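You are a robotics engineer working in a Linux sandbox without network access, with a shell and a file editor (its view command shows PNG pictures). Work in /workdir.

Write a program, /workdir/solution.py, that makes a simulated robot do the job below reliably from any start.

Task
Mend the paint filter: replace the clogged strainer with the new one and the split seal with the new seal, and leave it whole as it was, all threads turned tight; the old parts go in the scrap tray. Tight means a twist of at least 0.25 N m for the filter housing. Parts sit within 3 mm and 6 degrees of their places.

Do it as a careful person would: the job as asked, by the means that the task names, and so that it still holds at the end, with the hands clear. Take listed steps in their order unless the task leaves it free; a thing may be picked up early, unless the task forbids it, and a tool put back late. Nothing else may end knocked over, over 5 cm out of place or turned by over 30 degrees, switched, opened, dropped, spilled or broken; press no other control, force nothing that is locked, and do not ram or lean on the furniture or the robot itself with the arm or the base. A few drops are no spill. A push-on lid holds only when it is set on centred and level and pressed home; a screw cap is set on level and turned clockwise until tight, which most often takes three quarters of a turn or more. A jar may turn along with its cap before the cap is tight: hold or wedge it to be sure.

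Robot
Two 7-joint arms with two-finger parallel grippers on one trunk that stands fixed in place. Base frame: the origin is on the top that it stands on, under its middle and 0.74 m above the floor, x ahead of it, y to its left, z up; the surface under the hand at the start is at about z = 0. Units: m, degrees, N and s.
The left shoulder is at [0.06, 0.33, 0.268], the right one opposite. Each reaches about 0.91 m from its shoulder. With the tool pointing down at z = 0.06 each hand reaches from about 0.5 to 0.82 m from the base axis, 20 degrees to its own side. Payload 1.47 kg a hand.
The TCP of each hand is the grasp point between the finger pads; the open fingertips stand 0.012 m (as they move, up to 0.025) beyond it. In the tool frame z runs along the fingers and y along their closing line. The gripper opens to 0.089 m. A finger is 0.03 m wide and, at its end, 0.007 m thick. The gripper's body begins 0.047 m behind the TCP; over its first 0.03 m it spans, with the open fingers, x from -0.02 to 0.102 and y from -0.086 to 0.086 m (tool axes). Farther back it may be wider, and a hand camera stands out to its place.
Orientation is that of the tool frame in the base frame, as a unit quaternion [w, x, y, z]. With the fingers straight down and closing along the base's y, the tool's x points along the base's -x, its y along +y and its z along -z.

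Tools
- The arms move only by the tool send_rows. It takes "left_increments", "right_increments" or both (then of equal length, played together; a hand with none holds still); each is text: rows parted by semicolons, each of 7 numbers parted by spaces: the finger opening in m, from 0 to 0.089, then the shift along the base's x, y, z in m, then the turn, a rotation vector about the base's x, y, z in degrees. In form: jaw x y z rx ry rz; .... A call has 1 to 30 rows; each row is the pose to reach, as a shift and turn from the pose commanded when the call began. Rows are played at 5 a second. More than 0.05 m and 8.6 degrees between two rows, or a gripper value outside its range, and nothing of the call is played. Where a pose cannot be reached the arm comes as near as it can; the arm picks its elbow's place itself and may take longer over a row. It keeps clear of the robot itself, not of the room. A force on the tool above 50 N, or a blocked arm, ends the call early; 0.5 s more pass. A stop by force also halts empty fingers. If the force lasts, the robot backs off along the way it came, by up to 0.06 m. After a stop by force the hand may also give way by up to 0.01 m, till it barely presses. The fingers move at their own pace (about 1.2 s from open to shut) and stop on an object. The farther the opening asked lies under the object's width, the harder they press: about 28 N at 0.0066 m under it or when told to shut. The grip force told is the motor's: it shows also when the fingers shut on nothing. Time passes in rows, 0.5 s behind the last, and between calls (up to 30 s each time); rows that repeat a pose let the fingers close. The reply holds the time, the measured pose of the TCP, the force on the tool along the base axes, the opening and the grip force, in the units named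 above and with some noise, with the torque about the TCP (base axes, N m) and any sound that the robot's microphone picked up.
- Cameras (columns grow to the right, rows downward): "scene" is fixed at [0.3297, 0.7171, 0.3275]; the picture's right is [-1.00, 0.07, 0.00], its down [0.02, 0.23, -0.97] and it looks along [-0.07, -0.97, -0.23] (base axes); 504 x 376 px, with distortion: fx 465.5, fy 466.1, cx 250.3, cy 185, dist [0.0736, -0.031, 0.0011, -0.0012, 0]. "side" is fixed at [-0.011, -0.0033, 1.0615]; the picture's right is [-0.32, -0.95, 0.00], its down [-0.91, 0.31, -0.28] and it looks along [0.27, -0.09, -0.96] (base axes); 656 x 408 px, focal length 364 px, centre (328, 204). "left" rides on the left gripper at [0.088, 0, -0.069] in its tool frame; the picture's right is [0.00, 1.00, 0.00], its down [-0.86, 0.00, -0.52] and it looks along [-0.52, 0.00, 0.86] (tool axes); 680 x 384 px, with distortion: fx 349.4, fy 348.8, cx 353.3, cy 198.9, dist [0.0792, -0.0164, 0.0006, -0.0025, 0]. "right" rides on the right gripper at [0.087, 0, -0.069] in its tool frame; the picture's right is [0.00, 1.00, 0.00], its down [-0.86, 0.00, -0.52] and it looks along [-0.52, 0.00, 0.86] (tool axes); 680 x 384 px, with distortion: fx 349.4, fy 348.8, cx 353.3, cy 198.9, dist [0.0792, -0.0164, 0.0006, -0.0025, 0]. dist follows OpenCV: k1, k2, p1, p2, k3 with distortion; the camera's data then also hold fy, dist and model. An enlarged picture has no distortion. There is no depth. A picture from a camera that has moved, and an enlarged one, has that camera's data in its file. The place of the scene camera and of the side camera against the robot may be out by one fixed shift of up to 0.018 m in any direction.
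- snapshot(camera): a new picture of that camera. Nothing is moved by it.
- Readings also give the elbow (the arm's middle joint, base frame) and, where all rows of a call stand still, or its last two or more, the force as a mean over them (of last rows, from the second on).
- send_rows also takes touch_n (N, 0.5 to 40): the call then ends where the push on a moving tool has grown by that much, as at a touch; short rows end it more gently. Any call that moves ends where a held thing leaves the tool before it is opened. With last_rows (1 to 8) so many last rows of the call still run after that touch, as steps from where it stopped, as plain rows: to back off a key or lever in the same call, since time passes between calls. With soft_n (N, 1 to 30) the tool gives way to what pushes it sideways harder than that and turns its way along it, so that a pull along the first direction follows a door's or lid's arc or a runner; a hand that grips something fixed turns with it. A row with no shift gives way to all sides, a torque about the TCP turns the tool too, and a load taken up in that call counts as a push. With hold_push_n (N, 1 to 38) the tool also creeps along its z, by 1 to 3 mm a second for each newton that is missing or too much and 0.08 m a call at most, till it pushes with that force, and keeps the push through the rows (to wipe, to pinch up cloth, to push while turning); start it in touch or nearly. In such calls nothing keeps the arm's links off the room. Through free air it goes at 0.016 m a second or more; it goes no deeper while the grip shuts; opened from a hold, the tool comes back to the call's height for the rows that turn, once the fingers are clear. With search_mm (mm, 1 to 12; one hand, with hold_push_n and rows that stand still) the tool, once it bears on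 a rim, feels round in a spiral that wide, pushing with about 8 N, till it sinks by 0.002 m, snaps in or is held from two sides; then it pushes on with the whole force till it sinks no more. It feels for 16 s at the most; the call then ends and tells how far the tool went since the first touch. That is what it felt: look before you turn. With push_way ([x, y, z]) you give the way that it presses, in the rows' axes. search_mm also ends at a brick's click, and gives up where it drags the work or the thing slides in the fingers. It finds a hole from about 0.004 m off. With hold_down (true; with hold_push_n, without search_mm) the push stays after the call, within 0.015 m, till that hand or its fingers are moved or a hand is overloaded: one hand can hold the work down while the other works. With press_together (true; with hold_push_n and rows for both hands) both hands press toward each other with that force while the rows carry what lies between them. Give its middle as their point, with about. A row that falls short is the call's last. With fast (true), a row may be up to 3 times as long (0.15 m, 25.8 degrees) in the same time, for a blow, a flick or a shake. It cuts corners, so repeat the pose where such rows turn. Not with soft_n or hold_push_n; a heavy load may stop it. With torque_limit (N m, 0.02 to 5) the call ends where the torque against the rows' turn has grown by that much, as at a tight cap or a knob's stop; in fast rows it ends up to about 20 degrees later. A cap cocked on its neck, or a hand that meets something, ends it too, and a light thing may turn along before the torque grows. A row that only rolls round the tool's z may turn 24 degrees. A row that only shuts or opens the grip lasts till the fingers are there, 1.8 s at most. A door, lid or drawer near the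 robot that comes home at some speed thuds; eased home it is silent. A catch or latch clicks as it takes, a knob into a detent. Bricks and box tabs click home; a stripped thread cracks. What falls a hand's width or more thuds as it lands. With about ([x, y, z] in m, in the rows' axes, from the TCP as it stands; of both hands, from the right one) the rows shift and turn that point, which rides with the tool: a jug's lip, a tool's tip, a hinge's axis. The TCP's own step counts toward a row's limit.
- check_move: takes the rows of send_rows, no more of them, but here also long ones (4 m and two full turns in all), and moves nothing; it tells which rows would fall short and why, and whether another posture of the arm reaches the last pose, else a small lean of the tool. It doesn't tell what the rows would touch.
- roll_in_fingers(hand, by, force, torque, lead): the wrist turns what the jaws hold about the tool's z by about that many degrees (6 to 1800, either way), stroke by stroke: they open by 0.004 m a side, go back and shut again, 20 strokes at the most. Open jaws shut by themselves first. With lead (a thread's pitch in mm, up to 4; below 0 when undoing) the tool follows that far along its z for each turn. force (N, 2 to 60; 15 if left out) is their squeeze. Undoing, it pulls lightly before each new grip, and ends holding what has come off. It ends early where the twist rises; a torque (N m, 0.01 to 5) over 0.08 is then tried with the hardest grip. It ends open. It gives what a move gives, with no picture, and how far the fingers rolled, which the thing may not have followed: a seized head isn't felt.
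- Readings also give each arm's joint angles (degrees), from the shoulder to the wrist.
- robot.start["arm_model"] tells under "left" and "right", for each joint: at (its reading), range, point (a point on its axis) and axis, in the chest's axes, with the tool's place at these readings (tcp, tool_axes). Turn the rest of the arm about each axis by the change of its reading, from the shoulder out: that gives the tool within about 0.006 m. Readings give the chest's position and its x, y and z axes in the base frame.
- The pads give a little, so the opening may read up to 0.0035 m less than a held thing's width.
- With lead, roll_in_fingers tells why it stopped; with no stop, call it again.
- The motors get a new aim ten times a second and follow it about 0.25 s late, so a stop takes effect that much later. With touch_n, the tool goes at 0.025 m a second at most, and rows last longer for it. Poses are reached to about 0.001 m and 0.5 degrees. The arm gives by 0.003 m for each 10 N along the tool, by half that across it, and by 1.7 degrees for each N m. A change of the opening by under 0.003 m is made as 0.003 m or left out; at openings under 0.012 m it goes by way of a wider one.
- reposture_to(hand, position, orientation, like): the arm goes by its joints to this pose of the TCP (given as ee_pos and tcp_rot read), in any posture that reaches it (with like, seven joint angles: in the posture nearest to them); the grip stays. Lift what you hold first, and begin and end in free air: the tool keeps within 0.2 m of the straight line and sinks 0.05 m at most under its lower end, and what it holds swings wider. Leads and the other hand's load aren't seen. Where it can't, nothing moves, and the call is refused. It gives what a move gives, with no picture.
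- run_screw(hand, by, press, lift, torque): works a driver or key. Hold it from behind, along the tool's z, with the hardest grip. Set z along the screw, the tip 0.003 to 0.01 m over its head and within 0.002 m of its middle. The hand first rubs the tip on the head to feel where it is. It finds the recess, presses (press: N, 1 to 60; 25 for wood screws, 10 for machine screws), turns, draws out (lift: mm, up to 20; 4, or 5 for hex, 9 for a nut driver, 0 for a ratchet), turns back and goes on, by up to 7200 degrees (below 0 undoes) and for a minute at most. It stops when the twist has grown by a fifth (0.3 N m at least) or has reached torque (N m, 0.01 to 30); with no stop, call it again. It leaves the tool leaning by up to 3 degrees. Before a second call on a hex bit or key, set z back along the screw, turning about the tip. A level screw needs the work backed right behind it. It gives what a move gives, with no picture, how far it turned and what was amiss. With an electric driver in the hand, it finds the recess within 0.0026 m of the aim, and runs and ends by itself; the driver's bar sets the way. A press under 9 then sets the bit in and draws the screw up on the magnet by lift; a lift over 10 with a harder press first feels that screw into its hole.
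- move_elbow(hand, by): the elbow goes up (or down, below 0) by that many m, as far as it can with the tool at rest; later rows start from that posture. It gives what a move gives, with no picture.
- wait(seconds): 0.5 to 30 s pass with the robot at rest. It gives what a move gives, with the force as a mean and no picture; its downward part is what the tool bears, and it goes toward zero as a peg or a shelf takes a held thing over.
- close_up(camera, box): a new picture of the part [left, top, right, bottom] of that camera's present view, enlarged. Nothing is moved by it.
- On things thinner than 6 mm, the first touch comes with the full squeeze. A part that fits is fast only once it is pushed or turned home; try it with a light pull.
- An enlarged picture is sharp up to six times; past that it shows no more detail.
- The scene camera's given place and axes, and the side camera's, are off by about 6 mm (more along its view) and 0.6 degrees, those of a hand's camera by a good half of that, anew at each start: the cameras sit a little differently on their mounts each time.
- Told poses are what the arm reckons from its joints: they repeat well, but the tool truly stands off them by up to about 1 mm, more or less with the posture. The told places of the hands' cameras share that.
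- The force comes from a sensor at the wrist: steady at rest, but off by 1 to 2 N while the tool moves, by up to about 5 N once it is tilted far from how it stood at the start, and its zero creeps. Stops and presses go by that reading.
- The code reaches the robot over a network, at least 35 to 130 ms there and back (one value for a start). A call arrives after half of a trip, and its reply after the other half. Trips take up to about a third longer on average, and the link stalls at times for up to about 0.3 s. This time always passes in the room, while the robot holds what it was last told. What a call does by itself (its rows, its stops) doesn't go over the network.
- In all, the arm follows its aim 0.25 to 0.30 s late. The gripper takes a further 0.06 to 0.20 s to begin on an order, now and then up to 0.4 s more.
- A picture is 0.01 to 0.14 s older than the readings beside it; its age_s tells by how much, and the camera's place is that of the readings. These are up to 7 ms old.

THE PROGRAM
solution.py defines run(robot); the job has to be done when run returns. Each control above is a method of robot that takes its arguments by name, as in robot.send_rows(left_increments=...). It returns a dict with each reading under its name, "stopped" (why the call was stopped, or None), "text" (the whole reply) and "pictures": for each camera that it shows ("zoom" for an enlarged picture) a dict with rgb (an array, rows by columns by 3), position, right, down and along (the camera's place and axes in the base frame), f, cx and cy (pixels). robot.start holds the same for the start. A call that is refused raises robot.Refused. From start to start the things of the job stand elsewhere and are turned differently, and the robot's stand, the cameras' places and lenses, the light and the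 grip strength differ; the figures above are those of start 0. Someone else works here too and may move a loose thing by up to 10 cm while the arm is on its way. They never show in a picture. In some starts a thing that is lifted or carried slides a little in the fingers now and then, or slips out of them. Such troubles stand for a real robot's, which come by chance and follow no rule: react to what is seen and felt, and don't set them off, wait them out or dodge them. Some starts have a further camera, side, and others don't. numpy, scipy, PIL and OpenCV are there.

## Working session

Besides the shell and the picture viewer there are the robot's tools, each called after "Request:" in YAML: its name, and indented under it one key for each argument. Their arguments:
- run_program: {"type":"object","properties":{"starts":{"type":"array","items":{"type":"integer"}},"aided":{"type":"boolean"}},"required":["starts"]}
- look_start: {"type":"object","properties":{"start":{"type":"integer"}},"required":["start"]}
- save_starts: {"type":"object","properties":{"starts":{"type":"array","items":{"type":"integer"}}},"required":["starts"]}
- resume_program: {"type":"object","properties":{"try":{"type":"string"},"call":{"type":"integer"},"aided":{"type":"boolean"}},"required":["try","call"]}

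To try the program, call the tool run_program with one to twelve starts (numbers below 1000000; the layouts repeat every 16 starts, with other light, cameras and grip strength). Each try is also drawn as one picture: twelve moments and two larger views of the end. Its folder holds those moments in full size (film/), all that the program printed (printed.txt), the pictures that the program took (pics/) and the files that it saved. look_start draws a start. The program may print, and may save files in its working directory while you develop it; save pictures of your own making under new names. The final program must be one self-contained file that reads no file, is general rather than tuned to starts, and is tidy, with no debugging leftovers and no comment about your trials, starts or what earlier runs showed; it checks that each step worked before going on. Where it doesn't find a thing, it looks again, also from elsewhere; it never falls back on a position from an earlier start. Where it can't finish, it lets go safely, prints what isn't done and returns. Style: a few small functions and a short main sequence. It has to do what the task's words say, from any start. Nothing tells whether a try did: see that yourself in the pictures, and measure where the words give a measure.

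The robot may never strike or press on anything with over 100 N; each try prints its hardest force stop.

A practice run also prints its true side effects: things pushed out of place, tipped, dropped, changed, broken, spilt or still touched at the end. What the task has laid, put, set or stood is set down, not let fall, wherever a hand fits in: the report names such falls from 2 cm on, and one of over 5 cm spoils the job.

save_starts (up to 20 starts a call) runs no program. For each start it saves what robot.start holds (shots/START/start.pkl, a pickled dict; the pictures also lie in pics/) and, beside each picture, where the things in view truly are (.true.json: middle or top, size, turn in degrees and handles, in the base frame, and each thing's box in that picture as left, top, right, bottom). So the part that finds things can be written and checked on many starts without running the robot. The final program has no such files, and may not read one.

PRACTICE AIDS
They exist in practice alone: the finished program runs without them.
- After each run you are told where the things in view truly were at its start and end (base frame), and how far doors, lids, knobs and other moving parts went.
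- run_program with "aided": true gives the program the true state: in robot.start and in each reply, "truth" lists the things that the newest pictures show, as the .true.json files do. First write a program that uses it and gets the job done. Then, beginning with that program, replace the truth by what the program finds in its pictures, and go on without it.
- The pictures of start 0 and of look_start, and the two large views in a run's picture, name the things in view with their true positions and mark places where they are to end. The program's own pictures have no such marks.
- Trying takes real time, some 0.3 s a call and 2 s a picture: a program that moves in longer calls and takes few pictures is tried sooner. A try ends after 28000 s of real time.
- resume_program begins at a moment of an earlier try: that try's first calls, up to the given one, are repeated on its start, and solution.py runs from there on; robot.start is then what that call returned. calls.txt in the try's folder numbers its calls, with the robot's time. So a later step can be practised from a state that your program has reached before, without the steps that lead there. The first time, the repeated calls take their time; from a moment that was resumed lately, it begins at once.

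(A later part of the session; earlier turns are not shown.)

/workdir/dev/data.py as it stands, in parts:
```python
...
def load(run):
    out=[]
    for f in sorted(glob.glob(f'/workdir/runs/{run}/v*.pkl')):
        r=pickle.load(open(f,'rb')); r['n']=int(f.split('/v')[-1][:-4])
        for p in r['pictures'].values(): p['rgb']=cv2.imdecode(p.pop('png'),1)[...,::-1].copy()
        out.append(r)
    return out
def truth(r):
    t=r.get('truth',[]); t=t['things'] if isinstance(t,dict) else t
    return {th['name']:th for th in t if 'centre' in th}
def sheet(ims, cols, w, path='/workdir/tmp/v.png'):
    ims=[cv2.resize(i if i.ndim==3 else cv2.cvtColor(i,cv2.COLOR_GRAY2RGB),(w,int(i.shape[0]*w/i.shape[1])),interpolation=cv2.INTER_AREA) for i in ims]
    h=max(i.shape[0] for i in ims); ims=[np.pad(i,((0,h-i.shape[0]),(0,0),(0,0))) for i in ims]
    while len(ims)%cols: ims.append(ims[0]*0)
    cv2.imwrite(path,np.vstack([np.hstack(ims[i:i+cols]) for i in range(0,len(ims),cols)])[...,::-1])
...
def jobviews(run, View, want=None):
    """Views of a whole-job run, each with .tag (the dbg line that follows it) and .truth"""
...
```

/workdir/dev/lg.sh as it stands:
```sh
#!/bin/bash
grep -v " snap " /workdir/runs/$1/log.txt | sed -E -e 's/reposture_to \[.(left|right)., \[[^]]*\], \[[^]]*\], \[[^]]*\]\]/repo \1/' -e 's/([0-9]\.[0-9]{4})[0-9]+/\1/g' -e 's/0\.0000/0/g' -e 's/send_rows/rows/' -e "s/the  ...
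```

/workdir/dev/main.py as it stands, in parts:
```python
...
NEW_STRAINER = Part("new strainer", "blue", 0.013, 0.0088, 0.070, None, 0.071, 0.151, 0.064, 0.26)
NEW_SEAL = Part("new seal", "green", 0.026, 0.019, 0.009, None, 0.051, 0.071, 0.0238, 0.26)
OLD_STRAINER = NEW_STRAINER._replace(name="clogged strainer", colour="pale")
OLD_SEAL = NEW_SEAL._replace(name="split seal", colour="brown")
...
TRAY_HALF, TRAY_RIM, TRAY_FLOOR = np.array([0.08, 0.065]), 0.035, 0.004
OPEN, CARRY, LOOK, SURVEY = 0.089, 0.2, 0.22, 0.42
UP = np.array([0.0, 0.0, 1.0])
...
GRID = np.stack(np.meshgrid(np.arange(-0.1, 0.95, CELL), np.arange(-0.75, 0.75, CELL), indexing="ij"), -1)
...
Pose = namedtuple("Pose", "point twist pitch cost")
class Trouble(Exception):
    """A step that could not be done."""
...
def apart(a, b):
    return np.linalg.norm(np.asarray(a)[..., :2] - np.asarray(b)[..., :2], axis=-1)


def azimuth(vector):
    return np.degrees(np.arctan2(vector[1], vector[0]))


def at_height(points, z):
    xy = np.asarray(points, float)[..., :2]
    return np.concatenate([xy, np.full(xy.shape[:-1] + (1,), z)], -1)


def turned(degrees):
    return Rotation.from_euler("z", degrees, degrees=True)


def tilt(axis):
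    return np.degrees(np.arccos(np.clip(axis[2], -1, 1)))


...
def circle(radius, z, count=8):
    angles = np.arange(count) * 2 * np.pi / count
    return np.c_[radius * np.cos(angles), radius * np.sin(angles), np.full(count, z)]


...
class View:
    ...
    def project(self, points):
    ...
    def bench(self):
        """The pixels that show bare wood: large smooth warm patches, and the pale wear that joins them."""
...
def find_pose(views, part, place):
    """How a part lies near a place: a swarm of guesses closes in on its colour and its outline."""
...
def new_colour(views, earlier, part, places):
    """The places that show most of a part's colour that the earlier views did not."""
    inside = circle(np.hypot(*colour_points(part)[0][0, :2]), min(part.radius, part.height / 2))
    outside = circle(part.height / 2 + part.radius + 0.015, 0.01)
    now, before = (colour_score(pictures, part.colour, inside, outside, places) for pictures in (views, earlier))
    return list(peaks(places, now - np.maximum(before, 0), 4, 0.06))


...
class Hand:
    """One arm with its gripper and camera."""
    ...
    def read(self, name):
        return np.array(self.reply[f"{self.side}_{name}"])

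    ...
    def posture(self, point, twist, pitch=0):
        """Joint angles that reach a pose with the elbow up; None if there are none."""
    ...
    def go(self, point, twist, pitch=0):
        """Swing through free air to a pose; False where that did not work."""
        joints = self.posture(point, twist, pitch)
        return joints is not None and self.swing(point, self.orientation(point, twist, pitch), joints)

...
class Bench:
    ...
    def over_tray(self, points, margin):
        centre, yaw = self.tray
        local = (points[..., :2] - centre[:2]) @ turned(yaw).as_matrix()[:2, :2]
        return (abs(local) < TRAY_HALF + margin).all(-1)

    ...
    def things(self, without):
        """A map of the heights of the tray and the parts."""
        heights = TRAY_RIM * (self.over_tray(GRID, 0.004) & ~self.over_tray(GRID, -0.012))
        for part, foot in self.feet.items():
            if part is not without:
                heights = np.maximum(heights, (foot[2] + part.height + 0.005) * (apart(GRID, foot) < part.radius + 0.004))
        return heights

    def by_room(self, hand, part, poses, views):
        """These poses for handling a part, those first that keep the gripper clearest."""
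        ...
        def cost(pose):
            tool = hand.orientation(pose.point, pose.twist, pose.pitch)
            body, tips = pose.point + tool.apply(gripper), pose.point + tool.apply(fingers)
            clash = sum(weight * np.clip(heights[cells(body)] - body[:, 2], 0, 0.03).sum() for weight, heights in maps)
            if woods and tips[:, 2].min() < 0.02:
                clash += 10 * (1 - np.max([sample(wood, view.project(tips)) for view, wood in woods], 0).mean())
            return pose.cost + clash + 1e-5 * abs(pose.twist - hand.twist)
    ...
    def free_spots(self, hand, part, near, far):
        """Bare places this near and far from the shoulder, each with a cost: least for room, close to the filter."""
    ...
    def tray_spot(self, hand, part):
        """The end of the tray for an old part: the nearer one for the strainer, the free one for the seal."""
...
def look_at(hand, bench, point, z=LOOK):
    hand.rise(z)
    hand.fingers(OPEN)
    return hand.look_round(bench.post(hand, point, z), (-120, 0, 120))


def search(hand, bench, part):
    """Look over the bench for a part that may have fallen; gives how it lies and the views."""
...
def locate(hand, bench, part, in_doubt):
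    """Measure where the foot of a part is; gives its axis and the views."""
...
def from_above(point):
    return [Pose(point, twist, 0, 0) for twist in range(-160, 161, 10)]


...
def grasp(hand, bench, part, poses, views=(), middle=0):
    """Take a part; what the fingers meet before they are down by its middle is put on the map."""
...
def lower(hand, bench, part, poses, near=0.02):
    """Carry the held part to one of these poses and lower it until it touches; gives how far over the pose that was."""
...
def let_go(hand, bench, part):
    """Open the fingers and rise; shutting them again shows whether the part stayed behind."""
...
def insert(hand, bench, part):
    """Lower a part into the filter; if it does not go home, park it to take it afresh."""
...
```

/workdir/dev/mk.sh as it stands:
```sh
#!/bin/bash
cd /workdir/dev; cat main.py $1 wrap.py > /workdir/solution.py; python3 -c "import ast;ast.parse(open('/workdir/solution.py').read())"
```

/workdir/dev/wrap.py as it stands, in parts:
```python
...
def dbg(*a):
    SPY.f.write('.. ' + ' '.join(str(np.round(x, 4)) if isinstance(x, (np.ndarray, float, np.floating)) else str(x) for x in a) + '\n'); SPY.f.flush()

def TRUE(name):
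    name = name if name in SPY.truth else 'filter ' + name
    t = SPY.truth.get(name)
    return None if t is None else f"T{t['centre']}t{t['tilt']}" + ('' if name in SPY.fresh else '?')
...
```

```bash
cd /workdir && cat > dev/st.sh <<'E'
#!/bin/bash
grep -E "^(\.\.|>> [^M])|REFUSED|fell short|short|left the tool|its limit|blocked" /workdir/runs/$1/log.txt | grep -vE "^\.\.   (cand|pose |tray)|^\.\. (survey|axis)" | sed -E 's/np\.float64//g; s/array//g; s/ +/ /g; s/ q=\[[^]]*\]//; s/ F \[.*//; s/reposture_to \[.(left|right)., \[[^]]*\], \[[^]]*\], \[[^]]*\]\]/repo \1/' | cut -c1-${2:-170}
E
chmod +x dev/st.sh; dev/st.sh 019_start48; dev/lg.sh 019_start48 | sed -n '/grasp housing/,/let go housing/p' | cut -c1-200; dev/lg.sh 019_start48 | tail -12 | cut -c1-250
```

```text
.. STEP housing take_off
.. poses housing [(90, 0, 0.121), (50, 0, 0.121), (0, 0, 0.122)]
.. grasp housing True off [-0.15 0.05 -0.1 ]
.. poses housing [(110, 0, -0.086), (120, 0, -0.086), (130, 0, -0.086)]
.. touch housing 0.4
.. let go housing True [ 0.3003 -0.0505 0. ]
.. STEP retainer park
.. poses retainer [(80, 0, 0.259), (150, 0, 0.259), (-10, 0, 0.26)]
.. grasp retainer True off [ 0.35 -0.05 0.2 ]
.. poses retainer [(110, 0, -0.071), (120, 0, -0.071), (130, 0, -0.071)]
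.. touch retainer 0.0
.. let go retainer True [0.34 0.1298 0. ]
.. STEP clogged strainer scrap
.. poses clogged strainer [(130, 0, 0.228), (80, 0, 0.228), (-10, 0, 0.229)]
.. grasp clogged strainer True off [-0.05 -0.65 0.6 ]
.. poses clogged strainer [(50, 0, 0.003), (40, 0, 0.003), (30, 0, 0.003)]
>> Stopped: the place of the clogged strainer is out of reach. Not done: scrap the clogged strainer, park the core, scrap the split seal, insert the new seal, insert the 
.. grasp housing True off [-0.15  0.05 -0.1 ] F [ 0.7914  2.6026 -0.3   ]
#59 t=86.2 rows ['0 0 0 0.0120 -0 -0 -0.0369 /8', 7] p=[0.2502, -0.2201, 0.1499] F=[1.0, -0.4, 0.3] Tz=-0.08 gap=0.0492 g=27.2 q=[70, 26, 1, 96, -1, 58, 90] stopped in row 3 (left hand): TOUCH
#60 t=87.2 rows ['0 -0.0001 0 0 -0 -0 0.1891 /2'] p=[0.2502, -0.2201, 0.1498] F=[0.7, 1.1, 2.1] Tz=-0.18 gap=0.0492 g=27.8 q=[70, 26, 1, 96, -1, 58, 90] 
#61 t=88.8 rows ['0.0660 0 0 0 0 0 0 /3'] p=[0.2502, -0.2201, 0.1498] F=[0.7, 0.1, 0.1] Tz=0.0 gap=0.0656 g=0.1 q=[70, 26, 1, 96, -1, 58, 91] 
#62 t=91.8 rows ['0.0660 0 0 0 0 0 -210.8000 /12'] p=[0.25, -0.2203, 0.15] F=[0.6, -0.1, 0.0] Tz=0.01 gap=0.0656 g=0.0 q=[41, 30, 36, 96, -20, 60, -108] 
#63 t=93.5 rows ['0 0 0 0 0 0 0 /3'] p=[0.25, -0.2202, 0.1501] F=[0.6, 0.5, 0.4] Tz=-0.07 gap=0.0488 g=27.6 q=[42, 30, 36, 96, -20, 61, -108] 
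#64 t=96.7 rows ['0 0 0 0 0 0 228.1000 /13'] p=[0.2496, -0.2203, 0.1509] F=[-1.9, -0.7, 1.2] Tz=0.02 gap=0.0488 g=27.2 q=[70, 25, 0, 96, 0, 58, 107] 
#65 t=98.2 rows ['0 0 0 0.0120 0.2892 -0.1461 -0.0952 /8', 7] p=[0.2496, -0.2203, 0.1509] F=[0.3, -1.1, 0.8] Tz=-0.02 gap=0.0488 g=27.6 q=[71, 26, 0, 96, 0, 59, 108] stopped in row 5 (left hand): TOUC
#66 t=99.2 rows ['0 0 0 0 -0 -0 -0.3488 /2'] p=[0.2496, -0.2204, 0.1509] F=[-1.4, -1.6, 0.2] Tz=-0.03 gap=0.0488 g=27.8 q=[70, 26, 1, 96, 0, 59, 107] 
#67 t=100.9 rows ['0.0660 0 0 0 0 0 0 /3'] p=[0.2501, -0.2201, 0.1509] F=[0.6, 0.0, 0.1] Tz=0.0 gap=0.0656 g=0.1 q=[70, 26, 1, 96, 0, 59, 107] 
#68 t=104.1 rows ['0.0660 0 0 0 0 0 -227.3000 /13'] p=[0.2503, -0.2201, 0.1505] F=[0.2, -0.5, -0.2] Tz=0.0 gap=0.0656 g=0.0 q=[38, 31, 40, 95, -22, 61, -107] 
#69 t=106.4 rows ['0 0 0 0 0 0 0 /3'] p=[0.2501, -0.2202, 0.1511] F=[0.7, -1.6, -0.1] Tz=0.01 gap=0.05 g=26.9 q=[38, 31, 40, 95, -22, 61, -107] 
#70 t=109.6 rows ['0 0 0 0 0 0 226.7000 /13'] p=[0.2495, -0.2207, 0.1518] F=[-2.3, -0.3, 1.8] Tz=0.03 gap=0.05 g=27.8 q=[70, 26, 1, 96, 0, 59, 107] 
#71 t=110.9 rows ['0 0 0 0.0120 0.0352 -0.1090 0.1383 /8', 7] p=[0.2494, -0.2207, 0.1518] F=[0.0, -2.6, 0.2] Tz=0.03 gap=0.05 g=27.7 q=[70, 26, 1, 96, -1, 59, 108] stopped in row 4 (left hand): TOUCH
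#72 t=111.9 rows ['0 0.0001 0 0 -0.1794 0.1828 -0.3329 /2'] p=[0.2495, -0.2207, 0.1518] F=[-1.7, -1.1, 0.2] Tz=0.02 gap=0.05 g=27.5 q=[70, 26, 1, 96, -1, 59, 107] 
#73 t=113.5 rows ['0.0660 0 0 0 0 0 0 /3'] p=[0.2507, -0.2203, 0.1517] F=[0.6, -0.7, 0.1] Tz=0.0 gap=0.0656 g=0.1 q=[70, 26, 1, 96, -1, 59, 107] 
#74 t=116.7 rows ['0.0660 0 0 0 0 0 -226.8000 /13'] p=[0.2498, -0.2203, 0.1519] F=[0.2, -0.4, 0.4] Tz=0.0 gap=0.0656 g=0.0 q=[38, 31, 40, 95, -22, 61, -106] 
#75 t=118.4 rows ['0 0 0 0 0 0 0 /3'] p=[0.25, -0.2205, 0.152] F=[0.2, 0.1, 0.5] Tz=0.0 gap=0.0488 g=27.7 q=[38, 31, 40, 95, -22, 61, -106] 
#76 t=121.6 rows ['0 0 0 0 0 0 226.4000 /13'] p=[0.2495, -0.2205, 0.1527] F=[-2.7, -0.2, 1.8] Tz=-0.03 gap=0.0484 g=26.8 q=[70, 25, 1, 96, 0, 59, 106] 
#77 t=123.0 rows ['0 0 0 0.0120 0.0348 -0.1092 0.2099 /8', 7] p=[0.2495, -0.2205, 0.1527] F=[-1.2, -1.1, 0.0] Tz=0.04 gap=0.0484 g=26.7 q=[70, 25, 1, 96, 0, 59, 107] stopped in row 4 (left hand): TOUC
#78 t=124.0 rows ['0 0 0 0 0.0348 -0.1091 -0.0084 /2'] p=[0.2495, -0.2205, 0.1527] F=[-2.2, -1.3, -0.1] Tz=0.04 gap=0.0484 g=26.4 q=[70, 25, 1, 96, 0, 59, 106] 
#79 t=125.6 rows ['0.0660 0 0 0 0 0 0 /3'] p=[0.2503, -0.2202, 0.1526] F=[0.8, 0.1, 0.2] Tz=0.0 gap=0.0664 g=0.1 q=[70, 25, 1, 96, -1, 59, 107] 
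#80 t=128.8 rows ['0.0660 0 0 0 0 0 -226.7000 /13'] p=[0.2503, -0.2203, 0.1522] F=[0.5, -0.3, -0.4] Tz=0.0 gap=0.0664 g=0.0 q=[40, 30, 38, 95, -20, 61, -108] 
#81 t=130.5 rows ['0 0 0 0 0 0 0 /3'] p=[0.2502, -0.2203, 0.1527] F=[0.7, -0.3, -0.1] Tz=0.0 gap=0.05 g=27.4 q=[40, 30, 38, 95, -20, 61, -108] 
#82 t=133.7 rows ['0 0 0 0 0 0 227.7000 /13'] p=[0.2493, -0.2206, 0.1537] F=[-2.1, -0.6, 2.5] Tz=-0.03 gap=0.05 g=27.5 q=[70, 25, 2, 96, -1, 59, 108] 
#83 t=135.2 rows ['0 0 0 0.0120 -0.1088 -0.0357 0.0136 /8', 7] p=[0.2493, -0.2206, 0.1537] F=[-0.8, -1.1, 0.5] Tz=0.05 gap=0.05 g=27.4 q=[69, 25, 2, 96, -1, 59, 108] stopped in row 5 (left hand): TOUC
#84 t=136.2 rows ['0 0 0 0 -0.1088 -0.0357 0.0136 /2'] p=[0.2494, -0.2206, 0.1537] F=[-1.9, -1.4, 0.5] Tz=0.05 gap=0.05 g=27.0 q=[69, 25, 2, 96, -1, 59, 108] 
#85 t=137.7 rows ['0.0660 0 0 0 0 0 0 /3'] p=[0.2504, -0.2201, 0.1536] F=[0.6, -0.9, 0.2] Tz=0.0 gap=0.0656 g=0.1 q=[69, 25, 2, 96, -1, 59, 108] 
#86 t=140.9 rows ['0.0660 0 0 0 0 0 -227.7000 /13'] p=[0.2502, -0.22, 0.1539] F=[0.7, -0.3, 0.3] Tz=0.01 gap=0.0656 g=0.2 q=[38, 32, 41, 95, -23, 63, -106] 
#87 t=142.7 rows ['0 0 0 0 0 0 0 /3'] p=[0.2501, -0.2203, 0.1539] F=[0.6, -0.2, 0.3] Tz=-0.01 gap=0.0492 g=27.9 q=[38, 32, 41, 95, -23, 62, -106] 
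#88 t=145.8 rows ['0 0 0 0 0 0 226.3000 /13'] p=[0.2499, -0.2204, 0.1548] F=[-1.5, -1.3, 2.5] Tz=0.0 gap=0.0492 g=27.6 q=[67, 25, 4, 96, -2, 59, 107] 
#89 t=148.0 rows ['0 0 0 0.0120 0.0748 0.1437 0.0630 /8', 7] p=[0.25, -0.2201, 0.1663] F=[0.3, -0.1, -2.8] Tz=0.0 gap=0.0492 g=27.8 q=[67, 24, 4, 95, -2, 60, 107] 
#90 t=151.4 rows ['0 0 0 0.1237 0.0404 0.2530 0.1723 /14'] p=[0.2504, -0.2202, 0.2894] F=[0.4, -0.5, -2.6] Tz=0.01 gap=0.0492 g=27.6 q=[67, 22, 5, 78, -2, 80, 107] 
..   poses housing [(110, 0, -0.086), (120, 0, -0.086), (130, 0, -0.086)]
#91 t=153.1 repo left p=[0.2996, -0.0501, 0.2894] F=[1.1, -0.5, -2.6] Tz=0.0 gap=0.0492 g=27.7 q=[58, -6, 0, 113, 0, 73, 110] 
#92 t=159.2 rows ['0 0.0004 0.0001 -0.1395 -0.1532 0.0523 -0.0348 /28', 4] p=[0.2999, -0.0495, 0.15] F=[0.9, -0.7, -2.2] Tz=0.01 gap=0.0492 g=27.5 q=[57, 2, 1, 128, 0, 50, 110] 
#93 t=161.6 rows ['0 0.0001 -0.0005 -0.0400 -0.1532 0.0523 -0.0348 /9', 4] p=[0.3, -0.0502, 0.1102] F=[0.6, -0.6, -2.7] Tz=0.0 gap=0.0492 g=27.3 q=[56, 6, 1, 131, 0, 43, 110] 
#94 t=165.4 rows ['0 0 0.0002 -0.0282 0.0485 -0.3589 -0.0348 /20', 3] p=[0.3003, -0.0505, 0.0904] F=[0.6, -0.7, -2.3] Tz=0.0 gap=0.0492 g=27.8 q=[56, 8, 1, 132, 0, 39, 110] stopped in row 16 (left han
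.. touch housing 0.4
#95 t=166.9 rows ['0.0660 0 0 0 0 0 0 /3'] p=[0.3002, -0.0505, 0.0904] F=[0.7, -0.3, 0.3] Tz=0.0 gap=0.066 g=0.1 q=[56, 8, 1, 132, 0, 39, 110] 
#96 t=169.1 rows ['0.0660 0.0001 0 0.0700 0.3608 0.3046 -0.0348 /8'] p=[0.3007, -0.0501, 0.1607] F=[0.6, -0.1, 0.1] Tz=0.0 gap=0.066 g=0.0 q=[56, 1, 2, 128, 0, 52, 110] 
#97 t=171.3 rows ['0 0 0 0 0 0 0 /3'] p=[0.3007, -0.0502, 0.1606] F=[0.3, -0.1, -0.1] Tz=0.0 gap=0.0 g=16.6 q=[56, 1, 2, 128, 0, 52, 110] 
.. let go housing True [ 0.3003 -0.0505  0.    ]
#114 t=214.7 rows ['0.0420 -0.0006 -0.0006 -0.0001 0.0564 -0.0996 -0.2572 /2'] p=[0.2496, -0.2212, 0.2201] F=[0.3, -0.6, 0.0] Tz=0.0 gap=0.042 g=0.1 q=[70, 22, 1, 89, -1, 69, 130] 
#115 t=218.7 rows ['0.0420 0.0006 0.0010 -0.0771 -0.0564 0.0996 0.1547 /17', 6] p=[0.2502, -0.2192, 0.1426] F=[0.3, -0.5, 0.4] Tz=0.01 gap=0.042 g=0.1 q=[70, 26, 1, 97, -1, 58, 130] 
#116 t=220.2 rows ['0.0420 0 -0.0009 -0.0076 -0.0565 0.0997 0.0983 /5', 6] p=[0.2502, -0.2208, 0.1354] F=[0.6, -0.8, 0.4] Tz=0.01 gap=0.042 g=0.1 q=[70, 27, 1, 97, -1, 57, 130] 
#117 t=222.4 rows ['0 0 0 0 0 0 0 /3'] p=[0.2502, -0.2208, 0.1356] F=[0.7, -0.5, 0.5] Tz=0.01 gap=0.0264 g=28.3 q=[70, 27, 1, 97, -1, 57, 130] 
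.. grasp clogged strainer True off [-0.05 -0.65  0.6 ] F [-0.0669  0.8581 -0.4993]
#118 t=225.8 rows ['0 0 0 0.1284 -0.0565 0.0997 0.0983 /14'] p=[0.2502, -0.2207, 0.2638] F=[0.3, -0.9, 0.1] Tz=0.0 gap=0.0264 g=27.4 q=[69, 21, 2, 83, 0, 75, 130] 
..   poses clogged strainer [(50, 0, 0.003), (40, 0, 0.003), (30, 0, 0.003)]
#119 t=233.1 rows ['0 0 0 -0.1393 0.1695 -0.2992 0.0983 /28', 4] p=[0.25, -0.2206, 0.1355] F=[0.4, -1.1, 0.5] Tz=0.0 gap=0.0264 g=27.8 q=[69, 27, 2, 97, -1, 56, 131] stopped in row 28 (left hand): TOUCH
#120 t=234.6 rows ['0.0384 0 0 0 0 0 0 /3'] p=[0.25, -0.2206, 0.1355] F=[0.2, -0.8, -0.2] Tz=0.0 gap=0.0384 g=0.1 q=[69, 27, 2, 97, -1, 57, 131] 
#121 t=240.8 rows ['0.0384 0 0 0.2746 -0.0565 0.0997 -0.4136 /28'] p=[0.2504, -0.2205, 0.4102] F=[0.2, -1.0, 0.5] Tz=0.0 gap=0.0384 g=0.0 q=[70, 31, 3, 43, -2, 105, 130] 
#122 t=241.8 rows ['0.0384 -0.0004 -0.0001 0.0098 -0.0565 0.0997 0.0983 /2'] p=[0.2496, -0.2211, 0.4198] F=[0.3, -0.8, -0.1] Tz=0.01 gap=0.0384 g=0.0 q=[70, 35, 3, 36, -2, 110, 131] 
>> Stopped: the place of the clogged strainer is out of reach. Not done: scrap the clogged strainer, park the core, scrap the split seal, insert the new seal, insert the core, insert the new strainer, insert the retainer, screw on the housing
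```

```bash
cd /workdir && dev/st.sh 019_start49 | grep -v "^.. poses"
```

```text
.. STEP housing take_off
.. grasp housing True off [-0.15 -0.35 0. ]
#91 t=160.1 send_rows ['0.00000 0.00000 0.00000 0.12310 0.32284 -0.16467 0.21532 /14'] p=[0.5693, 0.0501, 0.2688] F=[-0.3, -0.1, -0.3] Tz=0.0 gap=0.0232 g=1.4 stopped in 
.. slipped housing [0.5693 0.0501 0.2688]
.. far housing 0.0278 [0.5683 0.0508 0.1189] T[0.57, 0.05, 0.121]t0
.. near housing 0.0332 0.2038 [0.5696 0.0511 0.1217] 0.8293 -50.9413 T[0.57, 0.05, 0.121]t0
.. grasp housing True off [1.4112 1.2383 0.8 ]
.. touch housing -3.0
.. let go housing True [0.5 0.21 0. ]
.. STEP retainer park
.. grasp retainer True off [ 0.25 -0.45 -0.2 ]
.. touch retainer 0.1
.. let go retainer True [0.401 0.1298 0. ]
.. STEP clogged strainer scrap
.. grasp clogged strainer True off [-0.15 -0.15 0.1 ]
.. touch clogged strainer 0.4
.. let go clogged strainer True [ 0.1809 -0.0373 0. ]
.. tray (([ 0.232, -0.043, 0. ]), 0) T[0.23, -0.04, 0.018]t0
.. STEP core park
.. grasp core True off [-0.55 -0.15 0.1 ]
#213 t=438.7 repo left p=[0.4596, -0.1105, 0.2916] F=[-0.5, 0.0, -0.5] Tz=0.0 gap=0.0 g=21.8 heard: thud, thud | stopped (left hand): the held thing left the tool; the co
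.. slipped core [ 0.4596 -0.1105 0.2916]
#215 t=443.9 send_rows ['0.03200 0.00000 0.00000 0.12880 -0.35674 0.28747 0.18361 /14'] p=[0.4597, -0.1101, 0.411] F=[-0.6, 0.1, -0.2] Tz=0.0 gap=0.032 g=0.0 left hand ou
.. far core 0.0713 [ 0.3856 -0.224 0.0442] T[0.405, -0.214, 0.008]t90
.. near core 0.07 0.29 [ 0.404 -0.2148 0.0046] 89.7183 57.3903 T[0.405, -0.214, 0.008]t90
.. grasp core True off [-0.0242 0.224 0.5784]
.. tip core 74.5922 0.0696 [-0. -0.0049 1. ]
.. touch core -0.7655
.. let go core True [ 0.4404 -0.0905 0. ]
.. far core 0.0651 [ 0.4585 -0.0775 0.0463] T[0.458, -0.075, 0.048]t180
.. near core 0.1136 0.3575 [ 0.4572 -0.075 0.0461] 0.3385 153.1969 T[0.458, -0.075, 0.048]t180
.. grasp core True off [0.0723 0.3695 0.6 ]
.. touch core 3.9
.. let go core True [ 0.4608 -0.1109 0. ]
.. STEP split seal scrap
.. grasp split seal True off [-0.15 0.05 0.4 ]
.. touch split seal 0.9
.. let go split seal True [ 0.2664 -0.0436 0. ]
.. tray (([ 0.23 , -0.043, 0. ]), 0) T[0.23, -0.04, 0.018]t0
.. STEP new seal insert
.. locate new seal guess [ 0.5794 -0.0612 0. ] [ 0.5836 -0.0594 0. ] 3 T[0.585, -0.059, 0.005]t0
.. grasp new seal True off [ 0.4 -0.2 1.2]
.. touch new seal 1.4
.. let go new seal True [0.5696 0.0497 0.051 ]
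.. STEP core insert
.. locate core guess [ 0.4608 -0.1109 0. ] [ 0.4604 -0.1103 0. ] 3 T[0.461, -0.11, 0.048]t180
.. grasp core True off [ 0.2 0.2 -0.3]
#356 t=757.5 send_rows ['0.00000 0.00000 0.00000 0.20030 0.06761 -0.09257 -0.05853 /22'] p=[0.4599, -0.1095, 0.1764] F=[-1.2, 0.2, -0.4] Tz=-0.01 gap=0.0 g=22.5 stopped i
.. slipped core [ 0.4599 -0.1095 0.1764]
#358 t=765.1 send_rows ['0.03200 0.00000 0.00000 0.24380 -0.32035 0.04993 -0.05853 /26'] p=[0.4601, -0.109, 0.413] F=[-0.7, 0.0, 0.3] Tz=0.0 gap=0.032 g=0.0 left hand out
.. far core 0.0925 [ 0.4591 -0.1108 0.0473] T[0.46, -0.109, 0.048]t180
.. near core 0.1141 0.362 [ 0.4595 -0.1093 0.0452] 0.1762 105.6544 T[0.46, -0.109, 0.048]t180
.. grasp core True off [ 0.0953 -0.2148 0.1 ]
.. touch core 0.3
.. let go core True [0.5696 0.0497 0.056 ]
.. STEP new strainer insert
.. locate new strainer guess [0.3486 0.0018 0. ] [0.348 0.0034 0. ] 3 T[0.349, 0.003, 0.035]t0
.. grasp new strainer True off [ 0.9 -0.6 -0.7]
.. INJECTED [0.5693 0.05 0.2647]
.. slipped new strainer [0.5693 0.05 0.2647]
.. far new strainer 0.0209 [0.5678 0.0532 0.1071] T[0.57, 0.05, 0.106]t0
.. near new strainer 0.0368 0.2968 [0.5698 0.0497 0.1047] 1.1553 123.4542 T[0.57, 0.05, 0.106]t0
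.. grasp new strainer True off [-0.2099 0.3263 0. ]
.. touch new strainer 0.2
.. let go new strainer True [0.5696 0.0497 0.071 ]
.. STEP retainer insert
.. locate retainer guess [0.401 0.1298 0. ] [0.4 0.1304 0. ] 3 T[0.401, 0.13, 0.011]t0
.. grasp retainer True off [ 0.3 -0.1 0.5]
.. touch retainer 0.3
.. let go retainer True [0.5696 0.0497 0.141 ]
.. STEP housing screw_on
.. locate housing guess [0.5 0.21 0. ] [0.4996 0.2122 0. ] 3 T[0.5, 0.213, 0.057]t0
.. grasp housing True off [0.2 0.2 0.1]
.. touch housing -0.1
.. let go housing True [0.5696 0.0497 0.06 ]
.. grasp housing True off [ 0.15 -0.15 0.3 ]
.. tight 1086.0 True
```

```bash
cd /workdir && dev/lg.sh 018_start32 | grep -B3 "touch clogged" | cut -c1-220; cat > /tmp/b.py <<'E'
import sys,time,types; sys.path.insert(0,'/workdir/dev')
from data import *
import main; from main import *
R=load('019_start48')[0]
h=Hand(types.SimpleNamespace(start=R),'left')
for p in ([0.16,0.073,0.068],[0.16,0.073,0.264],[0.16,0.167,0.068],[0.16,0.167,0.264],[0.16,0.154,0.028]):
    for tw in (50,-120):
        t=time.time(); j=h.posture(np.array(p),tw); print(p,tw,None if j is None else j.round(),round(time.time()-t,2))
ims=[]
for run,pat in (('019_start49','near core'),('019_start49','locate core'),('018_start33','locate core')):
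    V=[v for v in jobviews(run,View,pat) if v.tcp[2]<0.3][:3]
    for u in V:
        t=u.truth['core']; print(t); p=u.project(np.array(t['centre'])+[0,0,0.02*(t['tilt']!=90)]); ims.append(cv2.resize(cv2.getRectSubPix(u.rgb,(130,130),tuple(map(float,p))),(390,390),interpolation=cv2.INTER_CUBIC))
sheet(ims,3,390)
E
python3 /tmp/b.py
```

```text
#92 t=370.8 rows ['0 -0.0005 -0.0003 -0.1367 -0.0961 0.1303 0.1501 /28', 4] p=[0.1647, 0.1669, 0.127] F=[0.5, 0.0, -0.2] Tz=0.0 gap=0.0261 g=28.4 q=[55, -58, 3, 176, 3, 62, 38] 
#93 t=373.2 rows ['0 0.0003 0.0001 -0.0390 -0.0961 0.1304 -0.3029 /9', 4] p=[0.1648, 0.1672, 0.0882] F=[0.4, 0.2, -0.3] Tz=0.0 gap=0.0261 g=27.9 q=[55, -52, 3, 181, 3, 51, 37] 
#94 t=378.2 rows ['0 0.0002 -0.0002 -0.0262 0.4019 -0.4087 0.1675 /19', 3] p=[0.1653, 0.1666, 0.0682] F=[0.1, 0.4, 0.5] Tz=0.0 gap=0.0261 g=28.4 q=[105, -78, -68, 176, -67, 80, 84] stopped in row 16 (left hand): TOUCH
.. touch clogged strainer 0.2
[0.16, 0.073, 0.068] 50 [ 69. -20.   0. 167.  -0.  33.  50.] 0.01
[0.16, 0.073, 0.068] -120 [  69.  -20.    0.  167.   -0.   33. -120.] 0.01
[0.16, 0.073, 0.264] 50 [ 69. -41.   0. 146.  -0.  75.  50.] 0.01
[0.16, 0.073, 0.264] -120 [  69.  -41.    0.  146.   -0.   75. -120.] 0.01
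[0.16, 0.167, 0.068] 50 None 0.02
[0.16, 0.167, 0.068] -120 None 0.02
[0.16, 0.167, 0.264] 50 [ 59. -61.   0. 155.  -0.  86.  50.] 0.01
[0.16, 0.167, 0.264] -120 [  59.  -61.    0.  155.   -0.   86. -120.] 0.01
[0.16, 0.154, 0.028] 50 None 0.02
[0.16, 0.154, 0.028] -120 None 0.02
{'name': 'filter core', 'centre': [0.405, -0.214, 0.008], 'size': [0.016, 0.016, 0.095], 'yaw': -32.0, 'tilt': 90, 'foot_top_z': [-0.002, 0.018]}
{'name': 'filter core', 'centre': [0.405, -0.214, 0.008], 'size': [0.016, 0.016, 0.095], 'yaw': -32.0, 'tilt': 90, 'foot_top_z': [-0.002, 0.018]}
{'name': 'filter core', 'centre': [0.405, -0.214, 0.008], 'size': [0.016, 0.016, 0.095], 'yaw': -32.0, 'tilt': 90, 'foot_top_z': [-0.002, 0.018]}
{'name': 'filter core', 'centre': [0.461, -0.11, 0.048], 'size': [0.016, 0.016, 0.095], 'yaw': -63.0, 'tilt': 180, 'foot_top_z': [0.0, 0.095]}
{'name': 'filter core', 'centre': [0.461, -0.11, 0.048], 'size': [0.016, 0.016, 0.095], 'yaw': -63.0, 'tilt': 180, 'foot_top_z': [0.0, 0.095]}
{'name': 'filter core', 'centre': [0.461, -0.11, 0.048], 'size': [0.016, 0.016, 0.095], 'yaw': -63.0, 'tilt': 180, 'foot_top_z': [0.0, 0.095]}
{'name': 'filter core', 'centre': [0.446, -0.091, 0.048], 'size': [0.016, 0.016, 0.095], 'yaw': -25.0, 'tilt': 0, 'foot_top_z': [0.0, 0.095]}
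{'name': 'filter core', 'centre': [0.446, -0.091, 0.048], 'size': [0.016, 0.016, 0.095], 'yaw': -25.0, 'tilt': 0, 'foot_top_z': [0.0, 0.095]}
{'name': 'filter core', 'centre': [0.446, -0.091, 0.048], 'size': [0.016, 0.016, 0.095], 'yaw': -25.0, 'tilt': 0, 'foot_top_z': [0.0, 0.095]}
```

View /workdir/tmp/v.png

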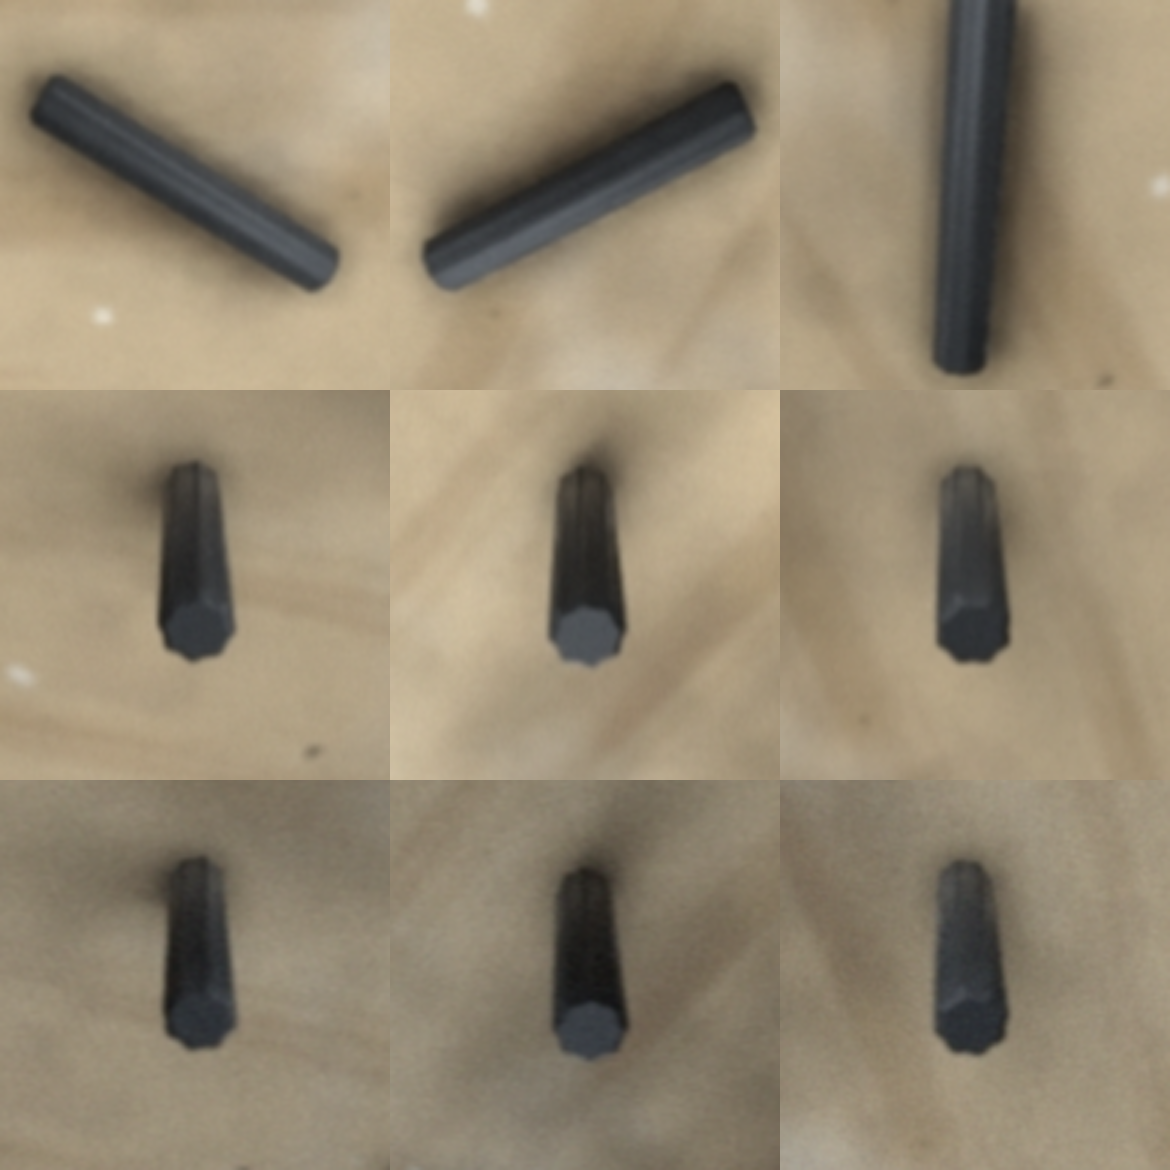

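```bash
cd /workdir && cat > dev/ed.py <<'E'
class Ed:
    def __init__(s, f='/workdir/dev/main.py'): s.f=f; s.s=open(f).read()
    def swap(s,old,new):
        assert s.s.count(old)==1,(s.s.count(old),old)
        s.s=s.s.replace(old,new)
    def between(s,a,b,new):
        assert s.s.count(a)==1,(s.s.count(a),a)
        i=s.s.index(a); j=s.s.index(b,i+1) if b else len(s.s)
        s.s=s.s[:i]+new+s.s[j:]
    def __enter__(s): return s
    def __exit__(s,t,*a):
        if t is None: open(s.f,'w').write(s.s)
E
cd dev && python3 - <<'E'
from ed import Ed
with Ed() as e:
    e.swap('bounds=np.delete(self.model["range"], 2, 0).T)','bounds=(np.delete(self.model["range"], 2, 0) + [2, -2]).T)')
    e.swap('''            return pose.cost + clash + 1e-5 * abs(pose.twist - hand.twist)
        dbg('  poses', part.name, [(round(p.twist), round(p.pitch), round(float(cost(p)), 3)) for p in sorted(poses, key=cost)[:3]])
        return sorted(poses, key=cost)
''','''            awkward = hand.posture(pose.point, pose.twist, pose.pitch) is None
            return pose.cost + clash + awkward + 1e-5 * abs(pose.twist - hand.twist)
        ranked = sorted(poses, key=cost)
        dbg('  poses', part.name, len(poses), [(round(p.twist), round(p.pitch), round(float(cost(p)), 3)) for p in ranked[:3]])
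        return ranked
''')
    e.between('    def tray_spot(','\n\n# ----','''    def tray_spots(self, hand, part):
        """Places at the tray's ends, each with a cost: the strainer leaves the handier end to the seal."""
        centre, yaw = self.tray
        corner = at_height(TRAY_HALF - part.radius - 0.02, 0)
        spots = [at_height(centre + turned(yaw).apply(corner * [x, y, 0]), TRAY_FLOOR) for x in (-1, 1) for y in (-1, 0, 1)]
        if part is OLD_SEAL:
            return [(spot, 10 * max(0.07 - apart(spot, self.feet[OLD_STRAINER]), 0)) for spot in spots]
        return [(spot, -abs(apart(spot, hand.base) - 0.45)) for spot in spots]
''')
    e.swap('''def from_above(point):
    return [Pose(point, twist, 0, 0) for twist in range(-160, 161, 10)]
''','''def from_above(part, *spots):
    """The poses that hold a standing part at these spots, each of which is a foot with a cost."""
    return [Pose(foot + part.grasp * UP, twist, 0, cost) for foot, cost in spots for twist in range(-160, 161, 10)]
''')
    e.between('    for pose in bench.by_room(hand, part, poses, views)[:60]:','    raise Trouble(f"the place of','''    for pose in bench.by_room(hand, part, poses, views)[:40]:
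        over, post = at_height(pose.point, z), bench.post(hand, pose.point, z)
        direct = apart(post, over) < 0.02 and not pose.pitch
        if (direct or hand.go(post, pose.twist)) and hand.go(over, pose.twist, pose.pitch):
            return pose
''')
    e.between('    spots = bench.free_spots(hand, part, 0.24, 0.62)[:4]','    let_go(','''    lower(hand, bench, part, from_above(part, *bench.free_spots(hand, part, 0.24, 0.62)[:2]))
''')
    e.swap("from_above(bench.tray_spot(hand, part) + part.grasp * UP))","from_above(part, *bench.tray_spots(hand, part)))")
    e.swap('''    target = at_height(bench.axis, rest + part.grasp)
    if lower(hand, bench, part, from_above(target),''','''    target = at_height(bench.axis, rest + part.grasp)
    if lower(hand, bench, part, from_above(part, (at_height(bench.axis, rest), 0)),''')
    e.swap("grasp(hand, bench, part, from_above(bench.feet[part] + part.grasp * UP))):","grasp(hand, bench, part, from_above(part, (bench.feet[part], 0)))):")
    e.swap("from_above(bench.feet[part] + part.grasp * UP), views)","from_above(part, (bench.feet[part], 0)), views)")
    e.swap("[(pose.twist, -15, 0) for pose in from_above(grip)]","[(twist, -15, 0) for twist in range(-160, 161, 10)]")
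    e.between('def search(','def locate(','''def search(hand, bench, part):
    """Look ever wider for a part that may have fallen or been moved; gives how it lies and the views."""
    last, seat = bench.feet[part], at_height(bench.axis, part.seat)
    free = (bench.ground < 0.1) & ((bench.things(without=part) == 0) | bench.over_tray(GRID, 0.004))
    earlier = () if part in (NEW_SEAL, NEW_STRAINER) else bench.views
    for lookout, z in [(last, LOOK), *((last + shift, SURVEY) for shift in (0, *circle(0.25, 0, 4)))]:
        views = look_at(hand, bench, lookout, z)
        places = at_height(GRID[free & (apart(GRID, hand.position) < 1.2 * z)], 0)
        leads = new_colour(views, earlier, part, places) + [(seat, 0.6)]
        finds = [(find_pose(views, part, place), novelty, place[2]) for place, novelty in leads]
        find, novelty, floor = max(finds, key=lambda find: find[0].score * find[1])
        dbg('far', part.name, z, find.score, novelty, find.edges, find.middle, TRUE(part.name))
        if find.score * novelty > (0.04 if z == LOOK else 0.015):
            if z != LOOK or apart(find.middle, lookout) > 0.05:
                views = look_at(hand, bench, find.middle)
                find = find_pose(views, part, at_height(find.middle, floor))
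            dbg('near', part.name, find.score, find.edges, find.middle, tilt(find.axis), azimuth(find.axis), TRUE(part.name))
            if find.edges > 0.8 * part.edges:
                return find, views
    raise Trouble(f"the {part.name} was not found")


''')
E
cd .. && dev/mk.sh slipper.py
```

```text
(no output)
```

Request:
run_program:
  starts: [64,50,51,52,53,54]
  aided: true

```text
start 64: the program ran to its end; ended at 1136 s after 598 calls; force stops 0; side effects: pf old mesh was dropped, not set down; picture: runs/020_start64/film.png
truly, at the start (base frame, m): new seal middle [0.158, -0.12, 0.005], turned -99.0 degrees; new strainer middle [0.338, -0.218, 0.035], turned -60.0 degrees; filter housing middle [0.25, -0.22, 0.117], turned -90.0 degrees; split seal middle [0.25, -0.22, 0.056], turned -90.0 degrees; scrap tray top [0.16, 0.12, 0.004], turned -90.0 degrees; leaflet middle [0.538, 0.039, 0.133], turned -93.0 degrees
truly, at the end (base frame, m): filter core middle [0.316, -0.058, 0.008], turned 143.0 degrees; new seal middle [0.158, -0.12, 0.005], turned -99.0 degrees; new strainer middle [0.338, -0.219, 0.035], turned -55.0 degrees; filter retainer middle [0.34, 0.089, 0.011], turned -60.0 degrees; filter housing middle [0.279, -0.051, 0.057], turned -22.0 degrees; clogged strainer middle [0.196, 0.166, 0.039], turned -57.0 degrees; split seal middle [0.25, -0.22, 0.056], turned -90.0 degrees; scrap tray top [0.16, 0.12, 0.004], turned -90.0 degrees; scrap tray middle [0.16, 0.12, 0.018], turned -90.0 degrees
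Stopped: the core could not be put in its place. Not done: park the core, scrap the split seal, insert the new seal, insert the core, insert the new strainer, insert the retainer, screw on the housing

start 50: the program ran to its end; ended at 1237 s after 671 calls; force stops 0; side effects: none; picture: runs/020_start50/film.png
truly, at the start (base frame, m): new seal middle [0.456, 0.297, 0.005], turned 96.0 degrees; new strainer middle [0.476, 0.183, 0.035], turned -28.0 degrees; filter housing middle [0.375, 0.092, 0.117], turned -135.0 degrees; split seal middle [0.375, 0.092, 0.056], turned -135.0 degrees; scrap tray top [0.551, 0.396, 0.004], turned -135.0 degrees
truly, at the end (base frame, m): filter core middle [0.374, 0.092, 0.104], turned -126.0 degrees; new seal middle [0.456, 0.297, 0.005], turned 96.0 degrees; new strainer middle [0.541, 0.469, 0.039], turned -87.0 degrees; filter retainer middle [0.32, 0.27, 0.011], turned -101.0 degrees; filter housing middle [0.22, 0.01, 0.057], turned -52.0 degrees; clogged strainer middle [0.374, 0.091, 0.106], turned -98.0 degrees; split seal middle [0.375, 0.092, 0.056], turned -135.0 degrees; scrap tray top [0.532, 0.416, 0.004], turned -136.0 degrees
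Stopped: the core could not be put in its place. Not done: park the core, scrap the split seal, insert the new seal, insert the core, insert the new strainer, insert the retainer, screw on the housing

start 51: the program ran to its end; ended at 697 s after 358 calls; force stops 0; side effects: none; picture: runs/020_start51/film.png
truly, at the start (base frame, m): new seal middle [0.283, -0.075, 0.005], turned -53.0 degrees; new strainer middle [0.157, -0.093, 0.035], turned -43.0 degrees; filter housing middle [0.25, -0.22, 0.117], turned -90.0 degrees; split seal middle [0.25, -0.22, 0.056], turned -90.0 degrees; scrap tray top [0.16, 0.12, 0.004], turned -90.0 degrees; leaflet middle [0.496, -0.028, 0.133], turned -89.0 degrees; scrap tray middle [0.16, 0.12, 0.018], turned -90.0 degrees
truly, at the end (base frame, m): new seal middle [0.283, -0.075, 0.005], turned -53.0 degrees; new strainer middle [0.157, -0.093, 0.035], turned -43.0 degrees; filter retainer middle [0.25, -0.22, 0.152], turned -90.0 degrees; filter housing middle [0.165, 0.151, 0.043], turned -101.0 degrees; clogged strainer middle [0.25, -0.22, 0.106], turned -90.0 degrees; split seal middle [0.25, -0.22, 0.056], turned -90.0 degrees; scrap tray top [0.159, 0.121, 0.004], turned -90.0 degrees; scrap tray middle [0.159, 0.121, 0.018], turned -90.0 degrees
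Stopped: the housing could not be put in its place. Not done: take off the housing, park the retainer, scrap the clogged strainer, park the core, scrap the split seal, insert the new seal, insert the core, insert the new strainer, insert the retainer, screw on the housing

start 52: the program ran to its end; ended at 1353 s after 561 calls; force stops 0; side effects: pf old mesh was dropped, not set down; pf old seal was dropped, not set down; picture: runs/020_start52/film.png
truly, at the start (base frame, m): new seal middle [0.514, 0.173, 0.005], turned 148.0 degrees; new strainer middle [0.415, 0.195, 0.035], turned 124.0 degrees; filter housing middle [0.375, 0.092, 0.117], turned -135.0 degrees; split seal middle [0.375, 0.092, 0.056], turned -135.0 degrees; scrap tray top [0.38, 0.379, 0.004], turned -35.0 degrees; scrap tray middle [0.38, 0.379, 0.018], turned -35.0 degrees
truly, at the end (base frame, m): new seal middle [0.374, 0.091, 0.056], turned -100.0 degrees; new strainer middle [0.373, 0.093, 0.106], turned 108.0 degrees; filter housing middle [0.375, 0.092, 0.117], turned -88.0 degrees; clogged strainer middle [0.372, 0.375, 0.017], turned 77.0 degrees; split seal middle [0.413, 0.365, 0.022], turned -90.0 degrees; scrap tray top [0.38, 0.379, 0.004], turned -35.0 degrees

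start 53: the program ran to its end; ended at 926 s after 437 calls; force stops 0; side effects: pf old seal was dropped, not set down; picture: runs/020_start53/film.png
truly, at the start (base frame, m): new seal middle [0.282, 0.211, 0.005], turned -27.0 degrees; new strainer middle [0.528, 0.148, 0.035], turned -92.0 degrees; filter housing middle [0.375, 0.092, 0.117], turned -135.0 degrees; split seal middle [0.375, 0.092, 0.056], turned -135.0 degrees; scrap tray top [0.424, 0.398, 0.004], turned -25.0 degrees; scrap tray middle [0.424, 0.398, 0.018], turned -25.0 degrees; leaflet middle [0.645, 0.071, 0.133], turned -134.0 degrees
truly, at the end (base frame, m): 
Stopped: the new strainer was not found. Not done: insert the new strainer, insert the retainer, screw on the housing

start 54: the program ran to its end; ended at 1069 s after 451 calls; force stops 0; side effects: pf old seal was dropped, not set down; picture: runs/020_start54/film.png
truly, at the start (base frame, m): new seal middle [0.166, -0.197, 0.005], turned -152.0 degrees; new strainer middle [0.362, -0.073, 0.035], turned -121.0 degrees; filter housing middle [0.25, -0.22, 0.117], turned -90.0 degrees; split seal middle [0.25, -0.22, 0.056], turned -90.0 degrees; scrap tray top [0.16, 0.12, 0.004], turned -90.0 degrees; leaflet middle [0.533, -0.11, 0.133], turned -81.0 degrees
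truly, at the end (base frame, m): new seal middle [0.25, -0.222, 0.056], turned 35.0 degrees; new strainer middle [0.25, -0.22, 0.106], turned -79.0 degrees; filter retainer middle [0.25, -0.221, 0.152], turned -148.0 degrees; filter housing middle [0.25, -0.22, 0.117], turned 77.0 degrees; clogged strainer middle [0.195, 0.166, 0.039], turned -61.0 degrees; split seal middle [0.161, 0.082, 0.009], turned 178.0 degrees; scrap tray top [0.16, 0.12, 0.004], turned -90.0 degrees; leaflet middle [0.533, -0.11, 0.133], turned -81.0 degrees
```

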